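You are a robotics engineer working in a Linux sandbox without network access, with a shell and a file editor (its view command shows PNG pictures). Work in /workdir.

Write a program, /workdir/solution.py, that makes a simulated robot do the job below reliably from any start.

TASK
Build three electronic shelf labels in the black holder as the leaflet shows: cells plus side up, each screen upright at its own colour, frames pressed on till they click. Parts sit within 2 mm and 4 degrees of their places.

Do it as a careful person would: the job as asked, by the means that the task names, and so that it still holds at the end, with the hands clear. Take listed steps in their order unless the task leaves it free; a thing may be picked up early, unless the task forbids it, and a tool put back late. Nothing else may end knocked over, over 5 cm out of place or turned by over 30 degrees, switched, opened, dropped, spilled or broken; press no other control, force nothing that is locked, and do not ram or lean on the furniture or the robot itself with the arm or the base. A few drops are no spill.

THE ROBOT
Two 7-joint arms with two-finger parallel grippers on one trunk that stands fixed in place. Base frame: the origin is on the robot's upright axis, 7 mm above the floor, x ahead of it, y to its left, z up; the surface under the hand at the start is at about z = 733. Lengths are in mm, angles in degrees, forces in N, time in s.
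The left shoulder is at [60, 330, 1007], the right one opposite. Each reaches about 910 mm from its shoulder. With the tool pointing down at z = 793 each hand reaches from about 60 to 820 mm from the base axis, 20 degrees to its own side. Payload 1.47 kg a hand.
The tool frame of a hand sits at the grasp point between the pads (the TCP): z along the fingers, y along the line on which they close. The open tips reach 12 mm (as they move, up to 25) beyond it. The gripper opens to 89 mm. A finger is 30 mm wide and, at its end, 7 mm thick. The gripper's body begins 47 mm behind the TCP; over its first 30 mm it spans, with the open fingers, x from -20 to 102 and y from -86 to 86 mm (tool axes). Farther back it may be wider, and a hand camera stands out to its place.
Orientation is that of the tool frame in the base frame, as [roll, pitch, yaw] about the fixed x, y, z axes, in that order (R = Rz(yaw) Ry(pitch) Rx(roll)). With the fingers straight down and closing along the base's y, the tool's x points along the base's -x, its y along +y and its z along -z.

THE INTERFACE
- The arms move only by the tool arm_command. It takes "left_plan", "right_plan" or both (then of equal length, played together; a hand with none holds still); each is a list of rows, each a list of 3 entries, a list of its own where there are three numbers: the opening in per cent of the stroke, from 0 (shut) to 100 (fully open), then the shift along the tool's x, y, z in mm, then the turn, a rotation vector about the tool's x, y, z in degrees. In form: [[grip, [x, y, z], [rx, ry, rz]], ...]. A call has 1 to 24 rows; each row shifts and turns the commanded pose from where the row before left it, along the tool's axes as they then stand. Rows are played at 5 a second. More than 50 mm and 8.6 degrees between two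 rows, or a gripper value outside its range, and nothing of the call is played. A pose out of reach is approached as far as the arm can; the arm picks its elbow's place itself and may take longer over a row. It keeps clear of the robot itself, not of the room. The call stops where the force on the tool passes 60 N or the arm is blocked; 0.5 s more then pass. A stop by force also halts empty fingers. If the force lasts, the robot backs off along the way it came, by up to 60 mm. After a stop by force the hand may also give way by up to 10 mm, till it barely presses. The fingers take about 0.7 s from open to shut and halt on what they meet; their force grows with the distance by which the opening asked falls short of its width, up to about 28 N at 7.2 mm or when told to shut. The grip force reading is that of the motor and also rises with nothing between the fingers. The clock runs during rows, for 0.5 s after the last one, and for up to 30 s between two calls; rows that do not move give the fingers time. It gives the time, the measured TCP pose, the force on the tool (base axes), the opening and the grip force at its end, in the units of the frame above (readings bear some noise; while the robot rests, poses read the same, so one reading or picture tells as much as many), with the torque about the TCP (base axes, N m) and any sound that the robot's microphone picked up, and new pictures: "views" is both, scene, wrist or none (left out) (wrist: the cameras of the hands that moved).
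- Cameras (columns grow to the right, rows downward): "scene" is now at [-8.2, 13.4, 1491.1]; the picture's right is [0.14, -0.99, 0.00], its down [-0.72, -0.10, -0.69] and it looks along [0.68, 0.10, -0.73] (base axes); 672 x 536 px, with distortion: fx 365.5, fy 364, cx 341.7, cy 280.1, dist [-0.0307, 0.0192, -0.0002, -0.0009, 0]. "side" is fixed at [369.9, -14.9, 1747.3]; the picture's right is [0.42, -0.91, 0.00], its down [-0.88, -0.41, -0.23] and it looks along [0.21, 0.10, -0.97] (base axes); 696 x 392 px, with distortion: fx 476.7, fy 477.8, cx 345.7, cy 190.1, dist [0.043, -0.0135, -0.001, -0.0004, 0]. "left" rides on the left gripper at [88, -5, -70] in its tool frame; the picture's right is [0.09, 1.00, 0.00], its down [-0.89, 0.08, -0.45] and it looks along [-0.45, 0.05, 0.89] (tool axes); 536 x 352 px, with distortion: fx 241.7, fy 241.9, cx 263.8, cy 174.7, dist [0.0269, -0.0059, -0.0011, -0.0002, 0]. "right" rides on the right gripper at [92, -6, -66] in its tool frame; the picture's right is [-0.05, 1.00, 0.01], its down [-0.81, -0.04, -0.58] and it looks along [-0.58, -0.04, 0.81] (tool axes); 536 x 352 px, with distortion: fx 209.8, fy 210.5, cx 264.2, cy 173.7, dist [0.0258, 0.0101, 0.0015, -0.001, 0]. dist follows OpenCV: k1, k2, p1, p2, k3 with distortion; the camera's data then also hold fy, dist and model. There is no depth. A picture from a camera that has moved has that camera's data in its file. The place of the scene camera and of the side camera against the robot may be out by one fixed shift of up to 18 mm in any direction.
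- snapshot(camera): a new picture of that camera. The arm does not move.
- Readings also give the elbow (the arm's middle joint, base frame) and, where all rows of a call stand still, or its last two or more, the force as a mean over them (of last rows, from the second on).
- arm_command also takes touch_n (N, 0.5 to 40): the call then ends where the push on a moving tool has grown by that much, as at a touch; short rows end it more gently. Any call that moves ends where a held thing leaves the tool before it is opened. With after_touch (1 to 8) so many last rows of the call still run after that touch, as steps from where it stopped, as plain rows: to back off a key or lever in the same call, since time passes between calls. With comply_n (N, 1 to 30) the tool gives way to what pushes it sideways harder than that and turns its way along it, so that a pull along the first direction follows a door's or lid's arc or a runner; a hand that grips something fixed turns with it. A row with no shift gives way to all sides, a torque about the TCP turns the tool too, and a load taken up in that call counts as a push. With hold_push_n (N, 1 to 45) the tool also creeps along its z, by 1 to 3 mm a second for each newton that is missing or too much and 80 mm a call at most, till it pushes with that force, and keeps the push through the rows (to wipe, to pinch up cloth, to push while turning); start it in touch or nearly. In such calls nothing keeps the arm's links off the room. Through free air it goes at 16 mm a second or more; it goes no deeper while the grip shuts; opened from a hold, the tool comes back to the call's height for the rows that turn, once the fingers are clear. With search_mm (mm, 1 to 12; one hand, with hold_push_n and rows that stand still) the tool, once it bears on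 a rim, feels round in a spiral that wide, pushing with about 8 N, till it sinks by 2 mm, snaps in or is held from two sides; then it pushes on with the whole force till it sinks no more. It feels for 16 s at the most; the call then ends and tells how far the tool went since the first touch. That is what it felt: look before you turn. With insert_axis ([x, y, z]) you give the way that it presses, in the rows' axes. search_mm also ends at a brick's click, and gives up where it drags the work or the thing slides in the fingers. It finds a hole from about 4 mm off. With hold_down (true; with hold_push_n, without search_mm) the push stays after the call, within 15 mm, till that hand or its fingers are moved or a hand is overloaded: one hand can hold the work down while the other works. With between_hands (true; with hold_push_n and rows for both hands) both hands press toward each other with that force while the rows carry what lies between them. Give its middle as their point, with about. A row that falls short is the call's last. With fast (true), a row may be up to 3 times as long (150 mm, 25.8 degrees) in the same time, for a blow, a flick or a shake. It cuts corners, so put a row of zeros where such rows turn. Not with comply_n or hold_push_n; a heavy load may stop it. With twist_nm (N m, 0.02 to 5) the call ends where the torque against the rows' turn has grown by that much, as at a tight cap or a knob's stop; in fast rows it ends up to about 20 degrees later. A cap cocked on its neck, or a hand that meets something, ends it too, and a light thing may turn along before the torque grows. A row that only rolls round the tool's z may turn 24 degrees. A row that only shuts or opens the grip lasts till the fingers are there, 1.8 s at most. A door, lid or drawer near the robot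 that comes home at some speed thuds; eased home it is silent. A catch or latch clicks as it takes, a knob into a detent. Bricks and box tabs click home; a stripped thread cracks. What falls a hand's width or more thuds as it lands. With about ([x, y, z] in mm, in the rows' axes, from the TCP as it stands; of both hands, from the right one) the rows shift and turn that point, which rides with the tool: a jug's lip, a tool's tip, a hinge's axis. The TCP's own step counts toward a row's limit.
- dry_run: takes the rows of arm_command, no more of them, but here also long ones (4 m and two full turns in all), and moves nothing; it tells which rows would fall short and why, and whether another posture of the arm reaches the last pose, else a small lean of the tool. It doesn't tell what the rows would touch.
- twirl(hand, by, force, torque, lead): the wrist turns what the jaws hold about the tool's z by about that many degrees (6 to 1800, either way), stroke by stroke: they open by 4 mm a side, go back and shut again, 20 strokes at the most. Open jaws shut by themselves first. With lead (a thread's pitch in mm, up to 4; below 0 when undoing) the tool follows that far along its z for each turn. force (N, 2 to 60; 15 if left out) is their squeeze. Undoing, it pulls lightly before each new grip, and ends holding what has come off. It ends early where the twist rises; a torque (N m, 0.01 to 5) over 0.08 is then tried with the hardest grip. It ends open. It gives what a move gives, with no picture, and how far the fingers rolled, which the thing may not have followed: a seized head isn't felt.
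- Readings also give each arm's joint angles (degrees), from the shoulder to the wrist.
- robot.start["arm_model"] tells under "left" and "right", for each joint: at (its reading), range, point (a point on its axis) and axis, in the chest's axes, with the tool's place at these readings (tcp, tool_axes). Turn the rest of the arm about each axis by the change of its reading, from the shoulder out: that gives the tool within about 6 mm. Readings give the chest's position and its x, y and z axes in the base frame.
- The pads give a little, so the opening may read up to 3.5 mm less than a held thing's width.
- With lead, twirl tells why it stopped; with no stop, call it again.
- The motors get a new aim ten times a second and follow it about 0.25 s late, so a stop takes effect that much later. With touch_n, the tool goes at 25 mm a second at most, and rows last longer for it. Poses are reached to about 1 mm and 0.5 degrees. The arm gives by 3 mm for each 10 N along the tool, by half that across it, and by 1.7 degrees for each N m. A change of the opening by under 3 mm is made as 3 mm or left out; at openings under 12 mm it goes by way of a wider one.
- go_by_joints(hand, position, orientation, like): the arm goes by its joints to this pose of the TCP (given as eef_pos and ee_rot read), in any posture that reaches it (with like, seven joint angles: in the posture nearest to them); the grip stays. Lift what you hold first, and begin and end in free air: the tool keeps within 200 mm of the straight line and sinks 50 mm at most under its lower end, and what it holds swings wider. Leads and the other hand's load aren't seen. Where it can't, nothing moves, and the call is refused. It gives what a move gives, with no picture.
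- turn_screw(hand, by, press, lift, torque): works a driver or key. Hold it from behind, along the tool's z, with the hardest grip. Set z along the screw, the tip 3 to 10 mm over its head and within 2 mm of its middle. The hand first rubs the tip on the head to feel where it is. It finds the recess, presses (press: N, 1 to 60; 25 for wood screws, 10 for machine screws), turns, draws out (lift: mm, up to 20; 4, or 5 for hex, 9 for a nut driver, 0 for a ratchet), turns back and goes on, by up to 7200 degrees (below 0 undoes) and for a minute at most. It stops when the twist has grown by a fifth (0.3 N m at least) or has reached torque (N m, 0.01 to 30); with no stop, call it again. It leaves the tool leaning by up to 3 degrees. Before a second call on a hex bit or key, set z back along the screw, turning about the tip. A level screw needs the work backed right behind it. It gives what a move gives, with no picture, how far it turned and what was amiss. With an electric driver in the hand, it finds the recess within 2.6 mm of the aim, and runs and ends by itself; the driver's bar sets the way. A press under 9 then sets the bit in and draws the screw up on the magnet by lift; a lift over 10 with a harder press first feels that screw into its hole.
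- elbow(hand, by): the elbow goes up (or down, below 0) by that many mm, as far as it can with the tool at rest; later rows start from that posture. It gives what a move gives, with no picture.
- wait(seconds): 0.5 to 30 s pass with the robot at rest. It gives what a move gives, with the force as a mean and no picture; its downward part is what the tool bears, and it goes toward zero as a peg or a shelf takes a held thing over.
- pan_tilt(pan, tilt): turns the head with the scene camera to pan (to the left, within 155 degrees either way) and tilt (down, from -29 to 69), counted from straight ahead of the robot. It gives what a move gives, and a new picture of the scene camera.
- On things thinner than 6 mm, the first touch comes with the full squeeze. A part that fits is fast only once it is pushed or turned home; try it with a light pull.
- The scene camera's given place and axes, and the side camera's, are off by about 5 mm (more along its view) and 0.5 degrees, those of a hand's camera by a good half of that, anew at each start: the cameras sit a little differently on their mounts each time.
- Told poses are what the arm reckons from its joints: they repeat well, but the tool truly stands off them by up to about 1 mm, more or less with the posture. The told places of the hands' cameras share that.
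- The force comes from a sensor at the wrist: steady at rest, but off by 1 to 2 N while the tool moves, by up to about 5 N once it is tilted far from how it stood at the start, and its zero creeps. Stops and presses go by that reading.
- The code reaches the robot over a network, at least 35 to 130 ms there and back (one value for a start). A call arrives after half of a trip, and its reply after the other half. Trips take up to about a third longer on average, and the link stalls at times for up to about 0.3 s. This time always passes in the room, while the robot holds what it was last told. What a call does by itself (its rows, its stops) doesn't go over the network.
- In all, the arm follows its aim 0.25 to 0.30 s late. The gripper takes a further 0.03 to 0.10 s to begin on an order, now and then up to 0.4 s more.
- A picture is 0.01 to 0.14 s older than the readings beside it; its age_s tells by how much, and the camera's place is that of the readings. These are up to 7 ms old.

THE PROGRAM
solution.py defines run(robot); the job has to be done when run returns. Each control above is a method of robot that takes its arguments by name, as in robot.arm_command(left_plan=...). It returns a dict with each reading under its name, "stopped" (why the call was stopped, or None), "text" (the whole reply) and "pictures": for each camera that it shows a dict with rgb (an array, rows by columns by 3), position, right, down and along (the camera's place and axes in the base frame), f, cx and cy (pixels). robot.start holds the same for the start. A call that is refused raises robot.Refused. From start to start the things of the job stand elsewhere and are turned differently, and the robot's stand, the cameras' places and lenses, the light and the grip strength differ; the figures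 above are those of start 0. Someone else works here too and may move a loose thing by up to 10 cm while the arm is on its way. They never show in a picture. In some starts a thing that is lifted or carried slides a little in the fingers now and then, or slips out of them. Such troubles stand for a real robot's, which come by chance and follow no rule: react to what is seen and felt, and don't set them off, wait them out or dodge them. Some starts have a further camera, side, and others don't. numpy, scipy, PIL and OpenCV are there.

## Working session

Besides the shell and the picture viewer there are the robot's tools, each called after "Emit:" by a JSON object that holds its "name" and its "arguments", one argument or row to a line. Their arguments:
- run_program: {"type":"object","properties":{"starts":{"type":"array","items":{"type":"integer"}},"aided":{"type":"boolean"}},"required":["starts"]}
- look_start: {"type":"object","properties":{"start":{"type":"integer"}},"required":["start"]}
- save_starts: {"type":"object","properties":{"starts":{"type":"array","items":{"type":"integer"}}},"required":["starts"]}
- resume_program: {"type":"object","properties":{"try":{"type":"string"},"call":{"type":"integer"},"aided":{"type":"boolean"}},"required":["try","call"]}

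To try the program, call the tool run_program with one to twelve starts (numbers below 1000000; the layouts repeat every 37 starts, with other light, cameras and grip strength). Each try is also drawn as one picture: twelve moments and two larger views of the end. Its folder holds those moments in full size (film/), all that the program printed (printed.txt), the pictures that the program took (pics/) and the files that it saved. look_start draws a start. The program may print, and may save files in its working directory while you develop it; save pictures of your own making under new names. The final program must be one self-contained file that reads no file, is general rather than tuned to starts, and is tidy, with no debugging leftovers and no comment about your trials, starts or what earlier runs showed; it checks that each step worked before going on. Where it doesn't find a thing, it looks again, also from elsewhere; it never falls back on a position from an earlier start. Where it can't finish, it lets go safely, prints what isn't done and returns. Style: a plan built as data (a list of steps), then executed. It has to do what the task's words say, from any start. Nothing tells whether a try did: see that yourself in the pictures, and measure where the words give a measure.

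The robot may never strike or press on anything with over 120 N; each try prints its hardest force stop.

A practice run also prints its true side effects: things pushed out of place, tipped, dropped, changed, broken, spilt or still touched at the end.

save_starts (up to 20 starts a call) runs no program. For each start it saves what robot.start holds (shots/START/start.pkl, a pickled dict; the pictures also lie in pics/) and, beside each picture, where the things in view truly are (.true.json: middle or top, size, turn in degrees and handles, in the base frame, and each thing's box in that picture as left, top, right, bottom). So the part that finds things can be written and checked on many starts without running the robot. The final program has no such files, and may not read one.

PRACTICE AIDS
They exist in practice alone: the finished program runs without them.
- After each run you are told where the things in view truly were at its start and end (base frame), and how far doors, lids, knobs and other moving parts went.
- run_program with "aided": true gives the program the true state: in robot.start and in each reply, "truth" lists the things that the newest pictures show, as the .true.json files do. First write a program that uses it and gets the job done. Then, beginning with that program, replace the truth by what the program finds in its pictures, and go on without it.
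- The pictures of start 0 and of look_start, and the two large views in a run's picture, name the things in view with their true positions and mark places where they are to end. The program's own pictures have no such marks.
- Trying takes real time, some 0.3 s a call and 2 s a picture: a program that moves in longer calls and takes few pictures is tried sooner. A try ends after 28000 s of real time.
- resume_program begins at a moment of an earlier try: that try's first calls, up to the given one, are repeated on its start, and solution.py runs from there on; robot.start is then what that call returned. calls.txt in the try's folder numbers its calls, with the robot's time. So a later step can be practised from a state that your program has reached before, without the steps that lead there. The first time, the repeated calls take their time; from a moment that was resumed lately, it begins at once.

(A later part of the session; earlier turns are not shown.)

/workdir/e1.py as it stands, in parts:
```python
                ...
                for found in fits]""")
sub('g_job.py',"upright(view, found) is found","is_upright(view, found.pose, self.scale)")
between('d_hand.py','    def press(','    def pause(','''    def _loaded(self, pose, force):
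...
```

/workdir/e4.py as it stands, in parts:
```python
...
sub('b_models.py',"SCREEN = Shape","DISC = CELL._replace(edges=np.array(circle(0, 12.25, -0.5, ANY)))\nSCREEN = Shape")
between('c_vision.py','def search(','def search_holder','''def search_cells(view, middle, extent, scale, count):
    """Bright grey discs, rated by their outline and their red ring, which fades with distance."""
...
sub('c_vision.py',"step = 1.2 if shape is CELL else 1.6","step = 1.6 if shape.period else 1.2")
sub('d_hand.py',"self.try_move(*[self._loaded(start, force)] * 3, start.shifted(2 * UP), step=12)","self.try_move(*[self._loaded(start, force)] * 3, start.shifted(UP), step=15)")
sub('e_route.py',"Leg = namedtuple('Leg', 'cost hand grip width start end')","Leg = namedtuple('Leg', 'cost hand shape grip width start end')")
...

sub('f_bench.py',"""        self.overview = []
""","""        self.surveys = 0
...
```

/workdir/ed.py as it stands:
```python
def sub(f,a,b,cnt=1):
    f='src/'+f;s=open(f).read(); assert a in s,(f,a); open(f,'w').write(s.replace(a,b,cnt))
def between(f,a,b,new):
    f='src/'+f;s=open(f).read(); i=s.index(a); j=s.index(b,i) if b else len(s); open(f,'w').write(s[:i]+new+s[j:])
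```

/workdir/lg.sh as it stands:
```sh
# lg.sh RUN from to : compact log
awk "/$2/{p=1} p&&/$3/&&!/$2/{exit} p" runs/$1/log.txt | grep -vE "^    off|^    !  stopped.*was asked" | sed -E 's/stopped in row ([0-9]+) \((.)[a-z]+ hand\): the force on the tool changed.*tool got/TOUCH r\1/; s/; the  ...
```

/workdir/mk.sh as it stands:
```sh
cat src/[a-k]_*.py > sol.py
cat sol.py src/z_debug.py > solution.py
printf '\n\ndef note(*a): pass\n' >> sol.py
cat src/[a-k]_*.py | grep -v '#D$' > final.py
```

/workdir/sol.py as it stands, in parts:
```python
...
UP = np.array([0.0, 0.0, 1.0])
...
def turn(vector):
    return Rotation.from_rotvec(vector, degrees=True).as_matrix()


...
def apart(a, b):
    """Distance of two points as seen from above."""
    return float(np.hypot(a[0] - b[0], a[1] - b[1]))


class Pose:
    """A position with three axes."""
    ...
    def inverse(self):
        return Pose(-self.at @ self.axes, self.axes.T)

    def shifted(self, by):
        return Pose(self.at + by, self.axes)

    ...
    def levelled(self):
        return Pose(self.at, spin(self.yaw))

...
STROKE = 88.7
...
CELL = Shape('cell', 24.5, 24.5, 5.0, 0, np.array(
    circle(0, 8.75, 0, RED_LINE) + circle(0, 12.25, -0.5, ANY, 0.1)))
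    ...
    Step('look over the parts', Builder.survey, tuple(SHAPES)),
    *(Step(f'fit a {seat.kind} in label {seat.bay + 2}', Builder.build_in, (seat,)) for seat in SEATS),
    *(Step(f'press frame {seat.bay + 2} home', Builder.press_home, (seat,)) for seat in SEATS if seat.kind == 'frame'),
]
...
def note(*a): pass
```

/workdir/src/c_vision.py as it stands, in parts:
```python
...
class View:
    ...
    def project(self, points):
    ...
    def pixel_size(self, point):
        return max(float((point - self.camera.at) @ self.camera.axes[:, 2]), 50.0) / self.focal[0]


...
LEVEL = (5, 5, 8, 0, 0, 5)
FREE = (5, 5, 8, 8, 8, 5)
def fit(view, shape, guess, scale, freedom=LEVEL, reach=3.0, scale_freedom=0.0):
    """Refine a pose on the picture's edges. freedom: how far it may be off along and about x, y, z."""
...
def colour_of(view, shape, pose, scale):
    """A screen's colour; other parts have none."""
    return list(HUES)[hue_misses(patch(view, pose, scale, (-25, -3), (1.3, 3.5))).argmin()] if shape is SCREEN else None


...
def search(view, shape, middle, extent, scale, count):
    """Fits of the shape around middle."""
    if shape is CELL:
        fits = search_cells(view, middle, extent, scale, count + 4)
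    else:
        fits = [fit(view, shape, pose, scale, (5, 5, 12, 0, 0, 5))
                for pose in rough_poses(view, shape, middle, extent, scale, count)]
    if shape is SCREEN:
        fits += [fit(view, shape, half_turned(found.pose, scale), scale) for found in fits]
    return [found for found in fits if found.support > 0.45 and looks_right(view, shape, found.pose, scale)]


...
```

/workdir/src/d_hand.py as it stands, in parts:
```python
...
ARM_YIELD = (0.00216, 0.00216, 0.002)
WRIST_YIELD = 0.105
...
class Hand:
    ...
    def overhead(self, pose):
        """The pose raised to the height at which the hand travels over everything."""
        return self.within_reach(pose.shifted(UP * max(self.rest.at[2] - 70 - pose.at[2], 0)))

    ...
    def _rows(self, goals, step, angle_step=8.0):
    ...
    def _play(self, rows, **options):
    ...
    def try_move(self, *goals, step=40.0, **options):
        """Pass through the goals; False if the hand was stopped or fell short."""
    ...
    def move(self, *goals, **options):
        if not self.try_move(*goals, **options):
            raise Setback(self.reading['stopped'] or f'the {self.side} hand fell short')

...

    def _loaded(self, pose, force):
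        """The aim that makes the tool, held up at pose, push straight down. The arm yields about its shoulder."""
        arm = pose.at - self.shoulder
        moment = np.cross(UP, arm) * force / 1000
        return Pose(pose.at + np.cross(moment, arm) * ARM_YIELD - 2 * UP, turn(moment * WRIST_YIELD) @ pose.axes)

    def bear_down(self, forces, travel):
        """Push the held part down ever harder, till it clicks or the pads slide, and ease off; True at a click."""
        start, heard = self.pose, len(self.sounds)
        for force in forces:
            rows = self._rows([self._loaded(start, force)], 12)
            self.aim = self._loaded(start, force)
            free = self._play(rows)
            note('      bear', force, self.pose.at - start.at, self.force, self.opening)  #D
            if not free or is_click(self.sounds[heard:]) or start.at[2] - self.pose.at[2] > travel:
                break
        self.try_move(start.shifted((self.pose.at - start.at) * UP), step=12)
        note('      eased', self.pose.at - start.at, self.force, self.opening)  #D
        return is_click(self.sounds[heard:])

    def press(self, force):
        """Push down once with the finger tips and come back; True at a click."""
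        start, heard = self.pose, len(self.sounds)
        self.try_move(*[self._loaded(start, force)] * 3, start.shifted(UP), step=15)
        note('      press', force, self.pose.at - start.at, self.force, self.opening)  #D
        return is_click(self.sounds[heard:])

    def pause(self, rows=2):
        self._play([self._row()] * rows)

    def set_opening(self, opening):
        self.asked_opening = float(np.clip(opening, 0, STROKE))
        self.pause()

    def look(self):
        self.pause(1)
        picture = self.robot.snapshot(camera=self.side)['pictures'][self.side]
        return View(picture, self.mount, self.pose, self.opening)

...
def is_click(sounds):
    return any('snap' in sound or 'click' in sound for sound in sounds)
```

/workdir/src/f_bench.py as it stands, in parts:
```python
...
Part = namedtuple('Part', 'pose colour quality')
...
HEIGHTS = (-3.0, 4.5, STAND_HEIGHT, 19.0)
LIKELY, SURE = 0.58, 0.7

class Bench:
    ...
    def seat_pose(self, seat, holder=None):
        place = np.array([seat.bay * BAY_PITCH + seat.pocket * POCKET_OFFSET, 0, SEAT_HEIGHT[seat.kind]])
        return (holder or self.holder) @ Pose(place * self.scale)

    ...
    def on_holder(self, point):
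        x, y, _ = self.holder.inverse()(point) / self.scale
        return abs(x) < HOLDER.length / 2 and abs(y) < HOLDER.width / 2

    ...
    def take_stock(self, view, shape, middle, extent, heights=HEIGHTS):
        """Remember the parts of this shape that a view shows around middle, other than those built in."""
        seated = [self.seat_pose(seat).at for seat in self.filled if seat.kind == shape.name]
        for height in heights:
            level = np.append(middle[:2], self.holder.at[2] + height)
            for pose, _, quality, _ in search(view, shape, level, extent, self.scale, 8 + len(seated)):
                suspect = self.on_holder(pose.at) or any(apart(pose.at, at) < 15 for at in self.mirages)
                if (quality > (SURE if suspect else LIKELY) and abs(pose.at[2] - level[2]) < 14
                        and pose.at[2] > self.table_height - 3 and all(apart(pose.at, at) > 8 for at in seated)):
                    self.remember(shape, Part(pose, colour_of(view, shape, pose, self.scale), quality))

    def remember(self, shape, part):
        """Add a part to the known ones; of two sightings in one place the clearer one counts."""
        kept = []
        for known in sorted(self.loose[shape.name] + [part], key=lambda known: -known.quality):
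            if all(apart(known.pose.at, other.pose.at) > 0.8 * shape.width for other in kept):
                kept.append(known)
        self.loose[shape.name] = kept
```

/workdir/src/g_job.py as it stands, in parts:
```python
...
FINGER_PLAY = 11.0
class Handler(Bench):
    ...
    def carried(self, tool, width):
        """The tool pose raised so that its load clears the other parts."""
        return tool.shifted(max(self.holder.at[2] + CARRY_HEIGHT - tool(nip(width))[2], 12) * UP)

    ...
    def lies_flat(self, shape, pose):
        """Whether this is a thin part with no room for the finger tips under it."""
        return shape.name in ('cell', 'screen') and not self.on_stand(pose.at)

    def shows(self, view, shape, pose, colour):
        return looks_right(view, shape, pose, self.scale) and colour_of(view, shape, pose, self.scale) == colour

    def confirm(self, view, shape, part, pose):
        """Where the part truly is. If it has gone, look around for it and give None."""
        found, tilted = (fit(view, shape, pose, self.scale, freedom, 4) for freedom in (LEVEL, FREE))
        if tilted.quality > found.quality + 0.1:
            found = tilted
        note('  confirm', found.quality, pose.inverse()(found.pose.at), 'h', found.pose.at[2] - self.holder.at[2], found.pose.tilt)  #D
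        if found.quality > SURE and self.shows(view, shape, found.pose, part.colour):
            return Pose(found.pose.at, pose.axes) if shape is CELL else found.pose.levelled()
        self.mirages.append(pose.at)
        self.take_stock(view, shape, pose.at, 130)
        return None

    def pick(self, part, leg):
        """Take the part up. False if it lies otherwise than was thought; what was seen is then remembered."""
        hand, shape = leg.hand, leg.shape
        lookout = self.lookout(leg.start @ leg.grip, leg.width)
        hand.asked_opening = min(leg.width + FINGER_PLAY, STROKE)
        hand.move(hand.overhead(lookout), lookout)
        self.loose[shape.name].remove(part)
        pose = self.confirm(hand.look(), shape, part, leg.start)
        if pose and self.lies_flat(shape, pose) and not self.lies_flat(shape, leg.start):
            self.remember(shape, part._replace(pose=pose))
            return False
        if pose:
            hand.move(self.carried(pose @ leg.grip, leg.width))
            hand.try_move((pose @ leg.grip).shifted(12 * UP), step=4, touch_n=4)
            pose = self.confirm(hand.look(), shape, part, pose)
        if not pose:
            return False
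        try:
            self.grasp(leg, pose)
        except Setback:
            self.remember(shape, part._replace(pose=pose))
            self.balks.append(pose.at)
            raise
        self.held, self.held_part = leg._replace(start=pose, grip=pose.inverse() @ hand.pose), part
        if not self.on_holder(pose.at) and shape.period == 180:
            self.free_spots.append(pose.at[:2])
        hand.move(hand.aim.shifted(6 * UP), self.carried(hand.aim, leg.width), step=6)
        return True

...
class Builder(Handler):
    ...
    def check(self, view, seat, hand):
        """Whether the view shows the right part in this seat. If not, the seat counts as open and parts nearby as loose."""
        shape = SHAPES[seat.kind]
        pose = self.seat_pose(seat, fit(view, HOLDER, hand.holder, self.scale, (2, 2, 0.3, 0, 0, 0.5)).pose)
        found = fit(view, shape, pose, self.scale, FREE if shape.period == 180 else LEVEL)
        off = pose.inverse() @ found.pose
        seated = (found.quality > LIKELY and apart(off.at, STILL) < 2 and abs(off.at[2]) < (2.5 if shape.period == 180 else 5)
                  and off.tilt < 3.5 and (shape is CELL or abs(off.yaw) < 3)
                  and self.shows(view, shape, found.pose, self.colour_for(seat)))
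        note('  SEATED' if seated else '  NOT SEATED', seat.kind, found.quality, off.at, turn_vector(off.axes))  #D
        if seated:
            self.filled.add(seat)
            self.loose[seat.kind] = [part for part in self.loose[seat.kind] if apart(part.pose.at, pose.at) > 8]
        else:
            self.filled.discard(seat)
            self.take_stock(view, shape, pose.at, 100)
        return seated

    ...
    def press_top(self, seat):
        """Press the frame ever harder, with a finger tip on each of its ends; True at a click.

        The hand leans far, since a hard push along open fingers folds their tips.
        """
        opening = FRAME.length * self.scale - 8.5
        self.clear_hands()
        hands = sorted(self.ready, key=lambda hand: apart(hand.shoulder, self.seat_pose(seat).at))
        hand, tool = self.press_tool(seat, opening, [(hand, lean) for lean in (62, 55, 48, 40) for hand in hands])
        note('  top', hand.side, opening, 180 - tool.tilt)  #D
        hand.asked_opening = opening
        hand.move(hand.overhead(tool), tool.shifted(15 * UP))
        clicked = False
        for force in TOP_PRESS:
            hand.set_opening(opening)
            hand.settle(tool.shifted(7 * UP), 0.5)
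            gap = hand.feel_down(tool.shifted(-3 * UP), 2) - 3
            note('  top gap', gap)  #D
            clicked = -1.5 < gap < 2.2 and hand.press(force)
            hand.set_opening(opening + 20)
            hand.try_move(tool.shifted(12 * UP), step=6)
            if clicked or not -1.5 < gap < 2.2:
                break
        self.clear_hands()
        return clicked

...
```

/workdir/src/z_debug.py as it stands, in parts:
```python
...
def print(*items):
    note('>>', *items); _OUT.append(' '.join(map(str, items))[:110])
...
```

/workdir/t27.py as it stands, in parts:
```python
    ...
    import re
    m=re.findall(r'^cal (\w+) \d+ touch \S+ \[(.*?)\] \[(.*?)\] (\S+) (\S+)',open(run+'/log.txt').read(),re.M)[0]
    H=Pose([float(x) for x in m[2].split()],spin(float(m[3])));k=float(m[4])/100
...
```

```bash
cd /workdir && python - <<'E'
from ed import *
between('g_job.py',"    def confirm(","        try:\n            self.grasp",'''    def locate(self, view, shape, guess):
        """The best fit near a guess; a tilt is believed only where it fits much better."""
        level, tilted = (fit(view, shape, guess, self.scale, freedom, 4) for freedom in (LEVEL, FREE))
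        return tilted if tilted.quality > level.quality + 0.1 else level

    def approach(self, part, leg):
        """Come close over the part, looking from afar and from near; give its pose. If it has gone, look around for it."""
        hand, shape = leg.hand, leg.shape
        lookout = self.lookout(leg.start @ leg.grip, leg.width)
        hand.asked_opening = min(leg.width + FINGER_PLAY, STROKE)
        hand.move(hand.overhead(lookout), lookout)
        view = hand.look()
        far = self.locate(view, shape, leg.start)
        note('  confirm', far.quality, leg.start.inverse()(far.pose.at), 'h', far.pose.at[2] - self.holder.at[2], far.pose.tilt)  #D
        if far.quality > SURE and self.shows(view, shape, far.pose, part.colour):
            pose = Pose(far.pose.at, leg.start.axes) if shape is CELL else far.pose.levelled()
            hand.move(self.carried(pose @ leg.grip, leg.width))
            hand.try_move((pose @ leg.grip).shifted(12 * UP), step=4, touch_n=4)
            view = hand.look()
            near = fit(view, shape, far.pose, self.scale, (1, 1, 0.3, 0, 0, 1), 2)
            note('  near', near.quality, far.pose.inverse()(near.pose.at))  #D
            if near.quality > 0.5:
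                self.loose[shape.name].remove(part)
                return pose.shifted((near.pose.at - pose.at) / 2)
        self.loose[shape.name].remove(part)
        self.mirages.append(part.pose.at)
        self.take_stock(view, shape, part.pose.at, 130)
        return None

    def pick(self, part, leg):
        """Take the part up. False if it lies otherwise than was thought; what was seen is then remembered."""
        hand, shape = leg.hand, leg.shape
        pose = self.approach(part, leg)
        if pose is None:
            return False
        if self.lies_flat(shape, pose) and not self.lies_flat(shape, leg.start):
            self.remember(shape, part._replace(pose=pose))
            return False
''')
sub('g_job.py',"found = fit(view, shape, pose, self.scale, FREE if shape.period == 180 else LEVEL)","found = self.locate(view, shape, pose)")
sub('g_job.py',"FRAME.length * self.scale - 8.5","FRAME.length * self.scale - 13.5")
sub('f_bench.py',"LIKELY, SURE = 0.58, 0.7","LIKELY, SURE = 0.58, 0.67")
sub('c_vision.py',"(5, 5, 12, 0, 0, 5)","(5, 5, 1, 0, 0, 5)")
between('f_bench.py',"        seated = [self.seat_pose(seat).at for","    def remember",'''        seated = [view.project(self.seat_pose(seat).at) for seat in self.filled if seat.kind == shape.name]
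        for height in heights:
            level = np.append(middle[:2], self.holder.at[2] + height)
            for pose, _, quality, _ in search(view, shape, level, extent, self.scale, 8 + len(seated)):
                suspect = self.on_holder(pose.at) or any(apart(pose.at, at) < 15 for at in self.mirages)
                built_in = any(apart(view.project(pose.at), pixel) * view.pixel_size(pose.at) < 0.4 * shape.width for pixel in seated)
                if quality > (SURE if suspect else LIKELY) and not built_in:
                    self.remember(shape, Part(pose, colour_of(view, shape, pose, self.scale), quality))

''')
between('d_hand.py',"    def press(self","    def pause",'''    def press(self, force):
        """Push down once with the finger tips and come back; True at a click. Tips that have slid apart are opened first."""
        start, heard = self.pose, len(self.sounds)
        self._load(start, force)
        note('      press', force, self.pose.at - start.at, self.force, self.opening, self.reading[self.side + '_joint angles'][4:])  #D
        if self.opening > self.asked_opening + 7:
            self.set_opening(self.opening + 10)
        self.try_move(start.shifted(UP), step=15)
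        return is_click(self.sounds[heard:])

''')
between('d_hand.py',"    def _loaded(","        self.try_move(start.shifted((self.pose.at",'''    def _load(self, pose, force):
        """Push straight down with the tool, which is held up at pose. The arm yields about its shoulder."""
        arm = pose.at - self.shoulder
        moment = np.cross(UP, arm) * force / 1000
        aim = Pose(pose.at + np.cross(moment, arm) * ARM_YIELD - 2 * UP, turn(moment * WRIST_YIELD) @ pose.axes)
        rows, self.aim = self._rows([aim], 12), aim
        return self._play(rows)

    def bear_down(self, forces, travel):
        """Push the held part down ever harder, till it clicks or the pads slide, and ease off; True at a click."""
        start, heard = self.pose, len(self.sounds)
        for force in forces:
            free = self._load(start, force)
            note('      bear', force, self.pose.at - start.at, self.force, self.opening)  #D
            if not free or is_click(self.sounds[heard:]) or start.at[2] - self.pose.at[2] > travel:
                break
''')
E
sh mk.sh && python -c "import sol" && cat > st.py <<'E'
"st.py PREFIX : compact per-run statistics"
import sys,re,glob,numpy as np
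for r in sorted(glob.glob(f'runs/{sys.argv[1]}*'),key=lambda r:int(r.split('start')[1])):
    L=open(r+'/log.txt').read();f=lambda p:re.findall(p,L,re.M);n=lambda t:[float(x) for x in t.split()]
    print(r[5:],'scale',f(r'^cal .* (\S+)$')[:1],'cells',' '.join('%.1f/%d'%(n(g)[-1],len(n(g))-1) for g in f(r'TAMP cell .*\[(.*)\]')),'| scr',' '.join('%.1f'%n(g)[-1] for g in f(r'TAMP screen .*\[(.*)\]')),
      '| top',' '.join('%.1f'%float(x) for x in f(r'top gap (\S+)')),'| snaps',len(f('! snap')),'surveys',len(f(' seen ')),'legs',len(f('  leg ')))
    step=''
    for l in L.split('\n'):
        if re.match('(fit|press) ',l): step=l.replace('fit a ','').replace(' in label ','').replace('press frame ','press').replace(' home','')
        m=re.match(r'  in hand (\S+) \[(.*?)\] \[(.*?)\]',l)
        if (m and (float(m[1])<.55 or np.linalg.norm(n(m[2]))>3 or abs(n(m[3])[0])>6)) or re.search(r'NOT SEATED|LOST|^>> (?!All)|thud|Traceback|Error|confirm 0\.[0-6]|near 0\.[0-4]',l) or (l.startswith('    !') and 'changed' not in l and 'snap' not in l): print('    ',step,re.sub(' +',' ',l)[:105])
E
```

```text
(no output)
```

Emit:
{"name": "run_program", "arguments": {
  "starts": [7,9,16,33,21,28],
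  "aided": true
}}

```text
start 7: the program ran to its end; ended at 1040 s after 762 calls; force stops 0; side effects: none; picture: runs/037_start7/film.png
truly, at the start (base frame, mm): label back shell middle [428.0, 263.0, 753.0], turned -90.0 degrees; coin cell middle [561.0, 284.0, 765.0], turned -79.0 degrees; coin cell middle [716.0, -205.0, 765.0], turned -67.0 degrees; white price screen middle [527.0, 186.0, 766.0], turned -77.0 degrees; label back shell middle [448.0, 172.0, 753.0], turned -56.0 degrees; coin cell middle [613.0, 306.0, 765.0], turned 123.0 degrees; coin cell middle [771.0, -183.0, 765.0], turned 101.0 degrees; yellow price screen middle [593.0, 8.0, 766.0], turned -85.0 degrees; label back shell middle [478.0, 57.0, 753.0], turned -64.0 degrees; coin cell middle [666.0, 327.0, 765.0], turned -79.0 degrees; coin cell middle [826.0, -160.0, 765.0], turned -75.0 degrees; red price screen middle [566.0, 97.0, 766.0], turned -80.0 degrees; label front frame middle [573.0, -96.0, 752.0], turned 63.0 degrees; label front frame middle [517.0, -234.0, 752.0], turned 161.0 degrees; label front frame middle [611.0, -208.0, 752.0], turned -114.0 degrees; screen board middle [563.0, 100.0, 756.0], turned -70.0 degrees
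truly, at the end (base frame, mm): label back shell middle [726.0, -13.0, 761.0], turned -82.0 degrees; coin cell middle [710.0, 87.0, 761.0], turned -109.0 degrees; coin cell middle [728.0, -27.0, 761.0], turned -36.0 degrees; white price screen middle [700.0, 162.0, 766.0], turned -81.0 degrees; label back shell middle [700.0, 162.0, 761.0], turned -81.0 degrees; coin cell middle [702.0, 148.0, 761.0], turned 87.0 degrees; coin cell middle [724.0, 0.0, 761.0], turned 126.0 degrees; yellow price screen middle [712.0, 74.0, 766.0], turned -81.0 degrees; label back shell middle [712.0, 74.0, 761.0], turned -81.0 degrees; coin cell middle [698.0, 175.0, 761.0], turned -109.0 degrees; coin cell middle [715.0, 61.0, 761.0], turned -54.0 degrees; red price screen middle [725.0, -13.0, 766.0], turned -82.0 degrees; label front frame middle [712.0, 74.0, 768.0], turned 99.0 degrees; label front frame middle [700.0, 162.0, 768.0], turned -82.0 degrees; label front frame middle [726.0, -13.0, 768.0], turned -81.0 degrees; green header board middle [541.0, -388.0, 790.0], turned -77.0 degrees
fit a frame in label 1: stopped in row 5 (left hand): the held thing left the tool; the commanded pose is now 
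fit a frame in label 2: the part beneath has left its seat
fit a frame in label 2: the fingers did not catch the part
All three labels are built and their frames have clicked.

start 9: the program ran to its end; ended at 1022 s after 768 calls; force stops 0; side effects: none; picture: runs/037_start9/film.png
truly, at the start (base frame, mm): label back shell middle [559.0, 21.0, 755.0], turned -111.0 degrees; coin cell middle [705.0, -89.0, 767.0], turned -127.0 degrees; coin cell middle [468.0, -468.0, 767.0], turned 83.0 degrees; white price screen middle [603.0, -103.0, 767.0], turned -129.0 degrees; label back shell middle [487.0, -57.0, 755.0], turned -100.0 degrees; coin cell middle [761.0, -109.0, 767.0], turned 78.0 degrees; coin cell middle [522.0, -475.0, 767.0], turned 66.0 degrees; yellow price screen middle [516.0, -278.0, 767.0], turned -129.0 degrees; label back shell middle [416.0, -246.0, 755.0], turned -79.0 degrees; coin cell middle [815.0, -131.0, 767.0], turned -112.0 degrees; coin cell middle [584.0, -479.0, 767.0], turned -103.0 degrees; red price screen middle [565.0, -186.0, 767.0], turned -108.0 degrees; label front frame middle [334.0, -326.0, 754.0], turned 67.0 degrees; label front frame middle [274.0, -405.0, 754.0], turned 156.0 degrees; label front frame middle [439.0, -359.0, 754.0], turned -139.0 degrees; sign post middle [535.0, -564.0, 834.0], turned -79.0 degrees
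truly, at the end (base frame, mm): label back shell middle [633.0, -293.0, 763.0], turned -122.0 degrees; coin cell middle [626.0, -305.0, 764.0], turned -149.0 degrees; coin cell middle [689.0, -202.0, 764.0], turned 104.0 degrees; white price screen middle [682.0, -214.0, 769.0], turned -121.0 degrees; label back shell middle [682.0, -214.0, 763.0], turned -122.0 degrees; coin cell middle [640.0, -281.0, 764.0], turned 50.0 degrees; yellow price screen middle [633.0, -294.0, 769.0], turned -122.0 degrees; label back shell middle [584.0, -373.0, 763.0], turned -122.0 degrees; coin cell middle [577.0, -385.0, 764.0], turned -131.0 degrees; coin cell middle [674.0, -226.0, 764.0], turned -85.0 degrees; red price screen middle [584.0, -373.0, 769.0], turned -122.0 degrees; label front frame middle [633.0, -293.0, 770.0], turned 58.0 degrees; label front frame middle [584.0, -373.0, 770.0], turned -122.0 degrees; label front frame middle [682.0, -214.0, 770.0], turned -122.0 degrees; sign post middle [444.0, -581.0, 834.0], turned -79.0 degrees; sign post middle [535.0, -564.0, 834.0], turned -79.0 degrees
fit a shell in label 3: the part does not go down into its seat
All three labels are built and their frames have clicked.

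start 16: the program ran to its end; ended at 932 s after 722 calls; force stops 0; side effects: none; picture: runs/037_start16/film.png
truly, at the start (base frame, mm): label back shell middle [422.0, 112.0, 751.0], turned -110.0 degrees; coin cell middle [578.0, 80.0, 761.0], turned 99.0 degrees; coin cell middle [507.0, -322.0, 761.0], turned -101.0 degrees; white price screen middle [490.0, -41.0, 763.0], turned -114.0 degrees; label back shell middle [509.0, 89.0, 751.0], turned -96.0 degrees; coin cell middle [639.0, 83.0, 761.0], turned -103.0 degrees; coin cell middle [563.0, -344.0, 761.0], turned 66.0 degrees; yellow price screen middle [486.0, -143.0, 763.0], turned -113.0 degrees; label back shell middle [388.0, -53.0, 751.0], turned -104.0 degrees; coin cell middle [699.0, 89.0, 761.0], turned 94.0 degrees; coin cell middle [622.0, -368.0, 761.0], turned 48.0 degrees; red price screen middle [483.0, -234.0, 763.0], turned 95.0 degrees; label front frame middle [376.0, -181.0, 749.0], turned -168.0 degrees; label front frame middle [330.0, -370.0, 749.0], turned -109.0 degrees; label front frame middle [395.0, -310.0, 749.0], turned -16.0 degrees; sign post middle [535.0, -419.0, 828.0], turned -115.0 degrees
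truly, at the end (base frame, mm): label back shell middle [649.0, -42.0, 759.0], turned -101.0 degrees; coin cell middle [646.0, -56.0, 759.0], turned 70.0 degrees; coin cell middle [607.0, -247.0, 759.0], turned -74.0 degrees; white price screen middle [649.0, -42.0, 765.0], turned -101.0 degrees; label back shell middle [629.0, -137.0, 759.0], turned -101.0 degrees; coin cell middle [632.0, -123.0, 760.0], turned -128.0 degrees; coin cell middle [613.0, -218.0, 759.0], turned 89.0 degrees; yellow price screen middle [629.0, -137.0, 765.0], turned -101.0 degrees; label back shell middle [610.0, -233.0, 759.0], turned -101.0 degrees; coin cell middle [652.0, -27.0, 759.0], turned 70.0 degrees; coin cell middle [626.0, -152.0, 760.0], turned 69.0 degrees; red price screen middle [610.0, -233.0, 765.0], turned -101.0 degrees; label front frame middle [649.0, -42.0, 767.0], turned -101.0 degrees; label front frame middle [629.0, -137.0, 767.0], turned -102.0 degrees; label front frame middle [610.0, -233.0, 767.0], turned -101.0 degrees; sign post middle [535.0, -419.0, 828.0], turned -115.0 degrees
move the hands aside: it found no way there; nothing moved
All three labels are built and their frames have clicked.

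start 33: the program ran to its end; ended at 927 s after 716 calls; force stops 0; side effects: none; picture: runs/037_start33/film.png
truly, at the start (base frame, mm): label back shell middle [548.0, -115.0, 745.0], turned -120.0 degrees; coin cell middle [630.0, -153.0, 757.0], turned -142.0 degrees; coin cell middle [451.0, -577.0, 757.0], turned -138.0 degrees; white price screen middle [473.0, -419.0, 756.0], turned -105.0 degrees; label back shell middle [456.0, -228.0, 745.0], turned -114.0 degrees; coin cell middle [665.0, -207.0, 757.0], turned -136.0 degrees; coin cell middle [489.0, -627.0, 757.0], turned -132.0 degrees; yellow price screen middle [567.0, -245.0, 756.0], turned -146.0 degrees; label back shell middle [403.0, -359.0, 745.0], turned -108.0 degrees; coin cell middle [701.0, -252.0, 757.0], turned 45.0 degrees; coin cell middle [518.0, -676.0, 757.0], turned 53.0 degrees; red price screen middle [521.0, -329.0, 756.0], turned -117.0 degrees; label front frame middle [337.0, -416.0, 743.0], turned 146.0 degrees; label front frame middle [372.0, -525.0, 743.0], turned 0.0 degrees; label front frame middle [314.0, -597.0, 743.0], turned 154.0 degrees; folded blue t-shirt middle [756.0, -25.0, 770.0], turned -119.0 degrees
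truly, at the end (base frame, mm): label back shell middle [604.0, -440.0, 753.0], turned -121.0 degrees; coin cell middle [661.0, -343.0, 754.0], turned -178.0 degrees; coin cell middle [547.0, -536.0, 754.0], turned -112.0 degrees; white price screen middle [653.0, -356.0, 759.0], turned -121.0 degrees; label back shell middle [653.0, -356.0, 753.0], turned -121.0 degrees; coin cell middle [596.0, -453.0, 754.0], turned -166.0 degrees; coin cell middle [562.0, -511.0, 754.0], turned -111.0 degrees; yellow price screen middle [604.0, -440.0, 759.0], turned -121.0 degrees; label back shell middle [554.0, -524.0, 753.0], turned -121.0 degrees; coin cell middle [611.0, -427.0, 754.0], turned 21.0 degrees; coin cell middle [646.0, -369.0, 754.0], turned 77.0 degrees; red price screen middle [554.0, -524.0, 759.0], turned -121.0 degrees; label front frame middle [604.0, -440.0, 761.0], turned -121.0 degrees; label front frame middle [653.0, -356.0, 761.0], turned 59.0 degrees; label front frame middle [554.0, -524.0, 761.0], turned -121.0 degrees; screen board middle [524.0, -331.0, 746.0], turned -118.0 degrees
fit a frame in label 2: the part beneath has left its seat
All three labels are built and their frames have clicked.

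start 21: the program ran to its end; ended at 988 s after 709 calls; force stops 0; side effects: none; picture: runs/037_start21/film.png
truly, at the start (base frame, mm): label back shell middle [596.0, 198.0, 738.0], turned -90.0 degrees; coin cell middle [683.0, 224.0, 748.0], turned -143.0 degrees; coin cell middle [655.0, -219.0, 748.0], turned 89.0 degrees; white price screen middle [619.0, 88.0, 748.0], turned 113.0 degrees; label back shell middle [500.0, 111.0, 738.0], turned -98.0 degrees; coin cell middle [743.0, 210.0, 748.0], turned 99.0 degrees; coin cell middle [714.0, -226.0, 748.0], turned 100.0 degrees; yellow price screen middle [646.0, -20.0, 748.0], turned -72.0 degrees; label back shell middle [518.0, -17.0, 738.0], turned -110.0 degrees; coin cell middle [797.0, 197.0, 748.0], turned 76.0 degrees; coin cell middle [775.0, -228.0, 748.0], turned -103.0 degrees; red price screen middle [673.0, -112.0, 748.0], turned 118.0 degrees; label front frame middle [573.0, -123.0, 736.0], turned -79.0 degrees; label front frame middle [522.0, -252.0, 736.0], turned -97.0 degrees; label front frame middle [600.0, -295.0, 736.0], turned 73.0 degrees; thumb nut middle [662.0, -328.0, 738.0], turned -55.0 degrees
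truly, at the end (base frame, mm): label back shell middle [744.0, 99.0, 747.0], turned -86.0 degrees; coin cell middle [745.0, 84.0, 747.0], turned -166.0 degrees; coin cell middle [758.0, -89.0, 747.0], turned 121.0 degrees; white price screen middle [743.0, 99.0, 753.0], turned -86.0 degrees; label back shell middle [752.0, -2.0, 747.0], turned -86.0 degrees; coin cell middle [743.0, 115.0, 747.0], turned 77.0 degrees; coin cell middle [760.0, -120.0, 747.0], turned 121.0 degrees; yellow price screen middle [752.0, -2.0, 753.0], turned -86.0 degrees; label back shell middle [759.0, -105.0, 747.0], turned -86.0 degrees; coin cell middle [751.0, 13.0, 747.0], turned 57.0 degrees; coin cell middle [753.0, -17.0, 747.0], turned -77.0 degrees; red price screen middle [759.0, -105.0, 753.0], turned -86.0 degrees; label front frame middle [744.0, 99.0, 754.0], turned -86.0 degrees; label front frame middle [752.0, -2.0, 754.0], turned -86.0 degrees; label front frame middle [759.0, -105.0, 754.0], turned 94.0 degrees; green header board middle [551.0, -456.0, 775.0], turned -86.0 degrees
All three labels are built and their frames have clicked.

start 28: the program ran to its end; ended at 1612 s after 1152 calls; force stops 0; side effects: none; picture: runs/037_start28/film.png
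truly, at the start (base frame, mm): label back shell middle [424.0, 180.0, 745.0], turned -94.0 degrees; coin cell middle [589.0, 162.0, 756.0], turned 124.0 degrees; coin cell middle [610.0, -258.0, 756.0], turned -122.0 degrees; white price screen middle [523.0, 27.0, 756.0], turned 75.0 degrees; label back shell middle [445.0, 60.0, 745.0], turned -85.0 degrees; coin cell middle [645.0, 172.0, 756.0], turned -98.0 degrees; coin cell middle [663.0, -267.0, 756.0], turned 114.0 degrees; yellow price screen middle [552.0, -74.0, 756.0], turned 80.0 degrees; label back shell middle [436.0, -64.0, 745.0], turned -106.0 degrees; coin cell middle [696.0, 178.0, 756.0], turned -65.0 degrees; coin cell middle [719.0, -273.0, 756.0], turned -118.0 degrees; red price screen middle [584.0, -170.0, 756.0], turned 116.0 degrees; label front frame middle [435.0, -203.0, 743.0], turned 142.0 degrees; label front frame middle [456.0, -314.0, 743.0], turned -125.0 degrees; label front frame middle [537.0, -290.0, 743.0], turned -84.0 degrees; screen board middle [554.0, -69.0, 746.0], turned -73.0 degrees
truly, at the end (base frame, mm): label back shell middle [676.0, -37.0, 754.0], turned -88.0 degrees; coin cell middle [679.0, -124.0, 754.0], turned 100.0 degrees; coin cell middle [676.0, -52.0, 754.0], turned -97.0 degrees; white price screen middle [670.0, 65.0, 759.0], turned -88.0 degrees; label back shell middle [680.0, -140.0, 754.0], turned -88.0 degrees; coin cell middle [670.0, 80.0, 754.0], turned -121.0 degrees; coin cell middle [671.0, 50.0, 754.0], turned 137.0 degrees; yellow price screen middle [676.0, -37.0, 759.0], turned -88.0 degrees; label back shell middle [670.0, 65.0, 754.0], turned -88.0 degrees; coin cell middle [681.0, -155.0, 754.0], turned -95.0 degrees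; coin cell middle [676.0, -21.0, 754.0], turned -97.0 degrees; red price screen middle [680.0, -140.0, 759.0], turned -87.0 degrees; label front frame middle [680.0, -140.0, 763.0], turned 92.0 degrees; label front frame middle [538.0, -290.0, 743.0], turned -87.0 degrees; label front frame middle [675.0, -37.0, 763.0], turned -88.0 degrees; green header board middle [454.0, -489.0, 778.0], turned -94.0 degrees
fit a frame in label 1: the part does not show in the fingers
press frame 1 home: the frame did not click
press frame 1 home: the frame did not click
press frame 1 home: the frame did not click
press frame 1 home: the frame did not click
press frame 1 home: the frame did not click
press frame 1 home: the frame did not click
Not done: press frame 1 home; press frame 2 home; press frame 3 home
```

```bash
cd /workdir && python st.py 037 | head -70
```

```text
037_start7 scale ['92.83'] cells 0.2/1 0.1/1 0.3/1 -0.0/1 0.3/1 0.1/1 | scr 0.2 -0.1 -0.1 -0.2 | top 0.7 1.1 0.9 0.9 0.9 0.9 | snaps 3 surveys 4 legs 19
     shell1 120.80  confirm 0.05 [ 0.43 0.77 -3.3 ] h -3.46 0.00
     frame1 663.60  ! stopped in row 5 (left hand): the held thing left the tool; the commanded pose is now the measured one
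     frame1 663.60 >> fit a frame in label 1: stopped in row 5 (left hand): the held thing left the tool; the commanded pose
     frame1 663.60  LOST at [ 551.59 -129.91 788.55] [(572.0, -96.0, 756.0, '', 0.98), (609.0, -208.0, 754.0, '', 0.89), (53
     frame2 738.70  NOT SEATED screen 0.94 [0.94 0.5 5.33] [0. 0. 0.34]
     frame2 738.70 >> fit a frame in label 2: the part beneath has left its seat
     frame2 774.60  NOT SEATED screen 0.84 [0.68 0.06 5.99] [0. 0. 0.38]
     frame2 774.60 >> fit a frame in label 2: the fingers did not catch the part
     press1 904.70  ! stopped in row 2 (left hand): the held thing left the tool; the commanded pose is now the measured one
     press1 904.70  ! stopped in row 3 (left hand): the held thing left the tool; the commanded pose is now the measured one
     press3 991.50  ! stopped in row 3 (right hand): the held thing left the tool; the commanded pose is now the measured on
     press3 991.50  ! stopped in row 3 (right hand): the held thing left the tool; the commanded pose is now the measured on
037_start9 scale ['97.89'] cells 0.1/1 0.1/1 -0.1/1 0.1/1 0.1/1 0.1/1 | scr -0.3 -0.0 -0.2 | top 1.3 0.9 1.5 1.2 1.3 1.0 1.3 | snaps 3 surveys 4 legs 17
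     shell3 199.30 >> fit a shell in label 3: the part does not go down into its seat
037_start16 scale ['102.92'] cells 0.1/1 0.1/1 -0.1/1 0.1/1 0.2/1 0.2/1 | scr -0.1 -0.2 -0.3 | top 0.8 1.1 1.1 1.2 0.9 1.0 | snaps 3 surveys 4 legs 16
     frame2 729.80  in hand 0.87 [-0.26 -0.03 -3.53] [ 0.64 -0.07 0.03]
     frame3 778.40 >> move the hands aside: it found no way there; nothing moved
     press1 814.60  ! stopped in row 2 (right hand): the held thing left the tool; the commanded pose is now the measured on
     press2 845.80  ! stopped in row 2 (right hand): the held thing left the tool; the commanded pose is now the measured on
037_start21 scale ['107.41'] cells 0.3/2 0.2/2 0.3/1 0.1/1 0.1/1 0.1/1 | scr 0.4 -0.2 -0.2 | top 1.4 1.1 1.2 | snaps 3 surveys 4 legs 16
     press1 877.60  ! stopped in row 3 (left hand): the held thing left the tool; the commanded pose is now the measured one
     press2 913.20  ! stopped in row 3 (right hand): the held thing left the tool; the commanded pose is now the measured on
     press3 951.50  ! stopped in row 3 (right hand): the held thing left the tool; the commanded pose is now the measured on
037_start28 scale ['108.34'] cells 0.3/2 0.2/1 0.5/4 0.3/2 0.3/1 0.3/1 | scr 0.1 0.2 -0.2 | top 2.5 2.4 2.3 2.3 2.1 2.3 2.3 | snaps 0 surveys 4 legs 34
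     cell2 329.20  ! stopped in row 5 (right hand): the arm was blocked; the commanded pose is now the measured one 384.80
     cell3 443.00  in hand 0.97 [ 0.07 -0. -3.57] [0. 0. 0.]
     screen3 639.20  ! stopped in row 19 (right hand): the held thing left the tool; the commanded pose is now the measured o
     screen3 639.20 >> fit a screen in label 3: stopped in row 19 (right hand): the held thing left the tool; the commanded p
     screen3 639.20  LOST at [598.65 -94.24 778.36] [(588.0, -52.0, 751.0, 'red', 0.75)]
     screen3 714.70  in hand 0.93 [-0.08 0.09 -2.85] [-14.98 0.53 0.78]
     screen3 714.70  NOT SEATED screen 0.92 [-0.64 2.34 1.52] [0. 0. 0.72]
     screen3 714.70  NOT SEATED screen 0.92 [-0.65 2.34 1.54] [0. 0. 0.7]
     screen3 714.70  near 0.42 [0.14 0.14 0.02]
     screen3 714.70  confirm 0.56 [ 0.31 -4.04 -5.45] h -1.56 0.00
     screen3 714.70  near 0.29 [-0.01 -0.91 0.1 ]
     screen3 714.70  confirm 0.58 [-1.95 0.98 5.66] h 15.87 21.39
     screen3 714.70  NOT SEATED screen 0.91 [-0.56 2.33 1.49] [0. 0. 0.71]
     screen3 714.70  in hand 0.97 [ 0. -0.1 0.28] [6.73 0.12 0.06]
     frame1 850.30  in hand 0.44 [-0.48 -0.24 0.25] [-0.18 0.35 -0.6 ]
     frame1 850.30 >> fit a frame in label 1: the part does not show in the fingers
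     frame1 895.20  in hand 0.54 [-0.61 -1.16 1.71] [-6.22 0.15 0.24]
     frame1 895.20  in hand 0.69 [ 0.22 1.76 -3.77] [ 6.57 -0.35 -0.02]
     press1 1029.10 >> press frame 1 home: the frame did not click
     press1 1092.40 >> press frame 1 home: the frame did not click
     press1 1189.60  in hand 0.70 [0.12 0.99 2.93] [ 1.14 -0.15 0.06]
     press1 1189.60 >> press frame 1 home: the frame did not click
     press1 1292.70 >> press frame 1 home: the frame did not click
     press1 1392.10 >> press frame 1 home: the frame did not click
     press1 1509.40 >> press frame 1 home: the frame did not click
     press1 1509.40 >> Not done: press frame 1 home; press frame 2 home; press frame 3 home
037_start33 scale ['102.81'] cells -0.2/1 0.1/1 -0.1/1 -0.1/1 -0.1/1 -0.1/1 | scr -0.2 -0.4 -0.2 -0.4 | top 0.8 0.9 0.7 0.7 0.7 0.8 1.0 | snaps 3 surveys 4 legs 16
     shell3 159.80  confirm 0.69 [-0.27 0.47 -0.13] h -0.02 0.00
     frame2 634.20  NOT SEATED screen 0.77 [1.43 1.52 2.19] [0. 0. 0.06]
     frame2 634.20 >> fit a frame in label 2: the part beneath has left its seat
     press1 806.00  ! stopped in row 2 (right hand): the held thing left the tool; the commanded pose is now the measured on
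```

```bash
cd /workdir && sh lg.sh 037_start28 "fit a frame in label 1 895" "press frame 1 home 1189" 150 | grep -E "^fit|^press|down|bear|SEATED frame|T .*fr|top" | sed -E 's/ce\[[^]]*\] t[0-9]+ ?//g'; echo; sh lg.sh 037_start7 "press frame 1" "zzz" 150 | grep -vE "view|TOUCH|T " | sed 's/stopped in //; s/the tool; the comm.*//'
```

```text
fit a frame in label 1 895.20
 down [0.27 -0.14 0.98] [-0.3 0.4 1.1]
 bear 9 [0.1 -0.2 -0.8] [-0.8 1. 11.6] 79.90
 bear 16 [-0.6 0. -5.3] [1.4 0.8 12.8] 79.90
 SEATED frame 0.84 [0.87 1.13 0.82] [0. 0. -0.21]
 T sc[2.4 -0.1 11.6] t0 sh[1.4 -0.1 6.6] t0 fr[1.4 0.9 15.6] t0
fit a frame in label 2 940.30
 down [-0.2 0.21 0.8 ] [-0.4 0.2 0.8]
 bear 9 [0.2 0. -0.4] [-2.5 -0.4 11.4] 79.90
 bear 16 [0.4 0.3 -1.9] [-1.9 -0.2 16.8] 79.90
 bear 22 [-0.9 -1. -9.1] [1.5 1.5 14.2] 79.90
 SEATED frame 0.99 [-0.12 0.72 1.35] [0. 0. -0.06]
 T sh[0.4 0.8 6.6] t0 sc[0.4 0.8 11.6] t0 fr[0.3 -0.2 15.6] t0
fit a frame in label 3 984.70
 down [0.55 0.37 0.63] [-0.7 0.2 1.2]
 bear 9 [0.3 0.1 -0.4] [-0.8 0.6 10.5] 79.90
 bear 16 [0.1 -0.2 -0.8] [-0.8 0.6 16.9] 79.90
 bear 22 [-1.6 -0.3 -7.1] [0. 0.4 15.3] 79.90
 SEATED frame 0.99 [-0.01 0.8 1. ] [0. 0. 0.08]
 T sh[0.3 0.6 6.6] t0 sc[0.3 0.6 11.6] t0 fr[0.3 0.6 15.6] t0
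press frame 1 home 1029.10
 top left 66.69 62.00
 top gap 2.49
 SEATED frame 0.85 [1.03 0.97 1.1 ] [0. 0. 0.07]
 T sc[2.4 -0.1 11.6] t0 sh[1.4 -0.1 6.6] t0 fr[1.4 -0.1 15.6] t0
 down [-0.09 -0.24 0.92] [-0.7 -0.1 0.5]
press frame 1 home 1092.40
 down [0.2 -0.29 2.04] [-0.7 0.2 0.7]
 bear 9 [0. 0. -0.3] [0.3 -0.1 11.1] 79.90
 bear 16 [0.2 0.3 -1.6] [-1. -0.6 18.3] 79.90
 bear 22 [-1.4 0. -9.4] [1.7 1.9 15.4] 79.90
 SEATED frame 0.92 [0.28 0.63 1.07] [0. 0. -0.48]
 T sc[1.4 -0.1 11.6] t0 sh[1.4 -0.1 6.6] t0 fr[1.4 -0.1 15.6] t0
 top left 66.69 62.00
 top gap 2.39
 SEATED frame 0.88 [0.51 0.66 1.28] [0. 0. -0.58]
 T sc[1.4 -0.1 11.6] t0 sh[1.4 -0.1 6.6] t0 fr[1.4 -0.1 15.6] t0
 down [-0.04 -0.39 0.9 ] [-0.3 0.4 0.4]

press frame 1 home 904.70
 top left 55.18 62.00
 top gap 0.73
 press 26 [0.8 -1.1 -1.5] [-3.2 0.4 32.3] 57.20 [-138.0, 52.1, 136.5]
 ! row 2 (left hand): the held thing left the tool 916.80
 top gap 1.13
 ! snap None 926.20
 press 35 [0.2 -1.4 -2.5] [0.6 -0.5 36.6] 55.60 [-137.2, 52.2, 136.0]
 ! row 3 (left hand): the held thing left the tool 927.40
 SEATED frame 0.91 [-0.28 0.4 -0.09] [0. 0. -0.19]
press frame 2 home 946.10
 top left 55.18 62.00
 top gap 0.93
 press 26 [-0.5 -0.4 -1.2] [-1. 0.9 30.8] 56.40 [-126.1, 51.7, 133.7]
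 top gap 0.93
 ! snap None 968.20
 press 35 [-0.5 -0.3 -2.1] [-1.4 3.6 38.5] 53.60 [-126.1, 51.7, 133.8]
 SEATED frame 0.86 [-0.26 0.03 -0.24] [0. 0. -0.11]
press frame 3 home 991.50
 top right 55.18 62.00
 top gap 0.95
 press 26 [-0.6 0.8 -1. ] [-1.2 0. 31.5] 51.50 [-141.5, 41.2, 127.3]
 ! row 3 (right hand): the held thing left the tool 1007.80
 top gap 0.95
 ! snap None 1016.90
 press 35 [0. 0.8 -2.4] [-0.2 -1.5 41.2] 55.90 [-141.4, 41.7, 127.3]
 ! row 3 (right hand): the held thing left the tool 1018.30
 SEATED frame 0.99 [0.13 0.12 -0.67] [0. 0. 0.01]
>> All three labels are built and their frames have clicked.
```

```bash
cd /workdir && for s in 9 16 21 33; do echo == $s; sh lg.sh 037_start$s "press frame 1" "zzz" 150 | grep -E "^ press|top [lr]|held" | sed 's/stopped in //; s/the tool; the comm.*//' | cut -c1-100; done;  sh lg.sh 037_start9 "fit a shell in label 3" "fit a cell" 150 | grep -vE "view|TOUCH" | head -24
```

```text
== 9
 top right 58.90 62.00
 press 26 [0.6 0.1 -2. ] [2.5 -1.5 31.4] 64.00 [-117.6, 69.1, 137.5]
 press 35 [1.1 -1.4 -3.3] [2.1 -1.3 37.8] 67.50 [-117.2, 68.7, 137.8]
 top right 58.90 62.00
 press 26 [-0.6 -0.5 -1.5] [7.4 0.9 27.7] 60.50 [-21.0, -17.9, 106.6]
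 press 35 [-1.2 -0.5 -2.1] [11.2 -0.8 35.4] 60.00 [-19.9, -17.6, 105.6]
 top right 58.90 62.00
 press 26 [-0.5 -0.4 -0.9] [8.8 -0.6 24.9] 59.50 [2.8, -34.2, 81.1]
 press 35 [-0.9 -0.4 -1.1] [11.1 -1. 32.1] 60.00 [3.8, -34.4, 80.9]
 press 43 [-0.5 -0.6 -2.5] [14.8 -2.2 36.4] 60.00 [4.0, -34.4, 80.2]
== 16
 top right 62.54 62.00
 press 26 [-0.2 -1.9 -2.3] [5.4 0.5 25.8] 66.40 [47.4, -6.8, 41.0]
 ! row 2 (right hand): the held thing left the tool 825.90
 top right 62.54 62.00
 press 26 [-1.5 0. -1.1] [3.5 1.1 27.2] 62.80 [-3.5, -23.6, 85.4]
 ! row 2 (right hand): the held thing left the tool 861.20
 press 35 [-0.8 -0.7 -1.1] [8.2 0.9 35.4] 63.20 [-2.6, -24.0, 84.8]
 press 43 [-0.8 -0.2 -2.4] [9.3 1.7 42.8] 63.60 [-1.7, -23.4, 84.0]
 top right 62.54 62.00
 press 26 [-0.6 -0.1 -0.4] [4.9 0. 25.1] 63.20 [8.0, -41.5, 65.8]
 press 35 [-0.9 -0.7 -0.6] [3. 0.1 34.7] 61.60 [8.6, -41.6, 66.0]
== 21
 top left 66.01 62.00
 press 26 [-0.3 -0.4 -1.7] [-1.7 -0.6 29.2] 65.60 [-133.2, 41.2, 138.1]
 ! row 3 (left hand): the held thing left the tool 890.90
 top right 66.01 62.00
 press 26 [0.4 -0.6 -2.2] [-3.3 -1.3 31.2] 68.80 [-132.6, 38.3, 129.6]
 ! row 3 (right hand): the held thing left the tool 926.60
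 top right 66.01 62.00
 press 26 [1.2 -0.5 -2.3] [-2.4 -1.1 29.5] 69.60 [-145.3, 30.0, 144.9]
 ! row 3 (right hand): the held thing left the tool 965.90
== 33
 top right 62.58 62.00
 press 26 [0. -0.2 -1.1] [-1.2 1.7 30.4] 64.00 [-127.1, 27.5, 173.0]
 press 35 [0.3 -0.6 -2.2] [-0.4 2.2 38.8] 64.60 [-127.5, 26.9, 173.7]
 ! row 2 (right hand): the held thing left the tool 826.50
 top right 62.58 62.00
 press 26 [-0.7 -0.3 -0.8] [5.5 0.6 24.7] 63.40 [5.2, -45.8, 69.2]
 press 35 [-0.7 -0.1 -0.9] [6.4 -1. 32.5] 63.40 [5.4, -45.9, 69.1]
 top right 62.58 62.00
 press 26 [-1. -0.5 -0.7] [3. 0.9 25.5] 63.40 [7.3, -64.1, 40.4]
 press 35 [-0.8 -0.3 -1. ] [5.6 -1.1 32.9] 63.40 [7.1, -64.5, 41.7]
 press 43 [-0.1 0.1 -2.3] [6.5 -1.7 37.1] 63.40 [7.4, -63.9, 42.1]
fit a shell in label 3 199.30
 leg right cost 1.97 lean 10.00 twist -2.02 [415.66 -246.79 757.56] [583.58 -372.98 765.76]
 confirm 0.88 [0.57 -0.08 0.48] h 0.50 0.00
 near 0.88 [0.07 0.15 -0.21]
 grip 0.10 [0.3 -0.4 0.9] depth 5.41
 in hand 0.77 [-0.49 -1.29 -0.43] [4.24 -0.07 -0.12]
 in hand 0.81 [0.34 0.82 0.56] [-1.22 0.06 -0.15]
 down [0.51 -0.04 3.4 ] [0.5 -0.2 0.7]
 down [0.26 -0.16 5.9 ] [2.4 -1.1 1.4]
 down [0.46 -0.22 3.7 ] [-0.5 -0.2 1.3]
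 down [0.49 -0.39 5.4 ] [1. -0.7 1.1]
 down [0.44 0.31 5.4 ] [0.3 -0.2 0.9]
>> fit a shell in label 3: the part does not go down into its seat
 down [0.24 0.04 0.85] [-0.2 -0.3 0.9]
fit a shell in label 3 266.40
 leg right cost 1.97 lean 10.00 twist -2.17 [415.55 -246.2 757.94] [583.58 -372.98 765.76]
 confirm 0.87 [-0.13 0.24 0.13] h 0.53 0.00
 near 0.87 [0.25 0.31 -0.14]
 grip 0.10 [-0.2 -0.1 0.7] depth 5.27
 in hand 0.76 [0.08 -1.63 -0.36] [3.42 -0.05 -0.04]
 in hand 0.90 [0.11 0.32 0.48] [-2.07 0.1 -0.01]
 down [0.12 0.14 2.86] [0.8 -0.9 1.4]
 SEATED shell 0.98 [-0.13 0.18 0.03] [0. 0. 0.03]
 T sh[-0.2 0.4 5.5] t0
```

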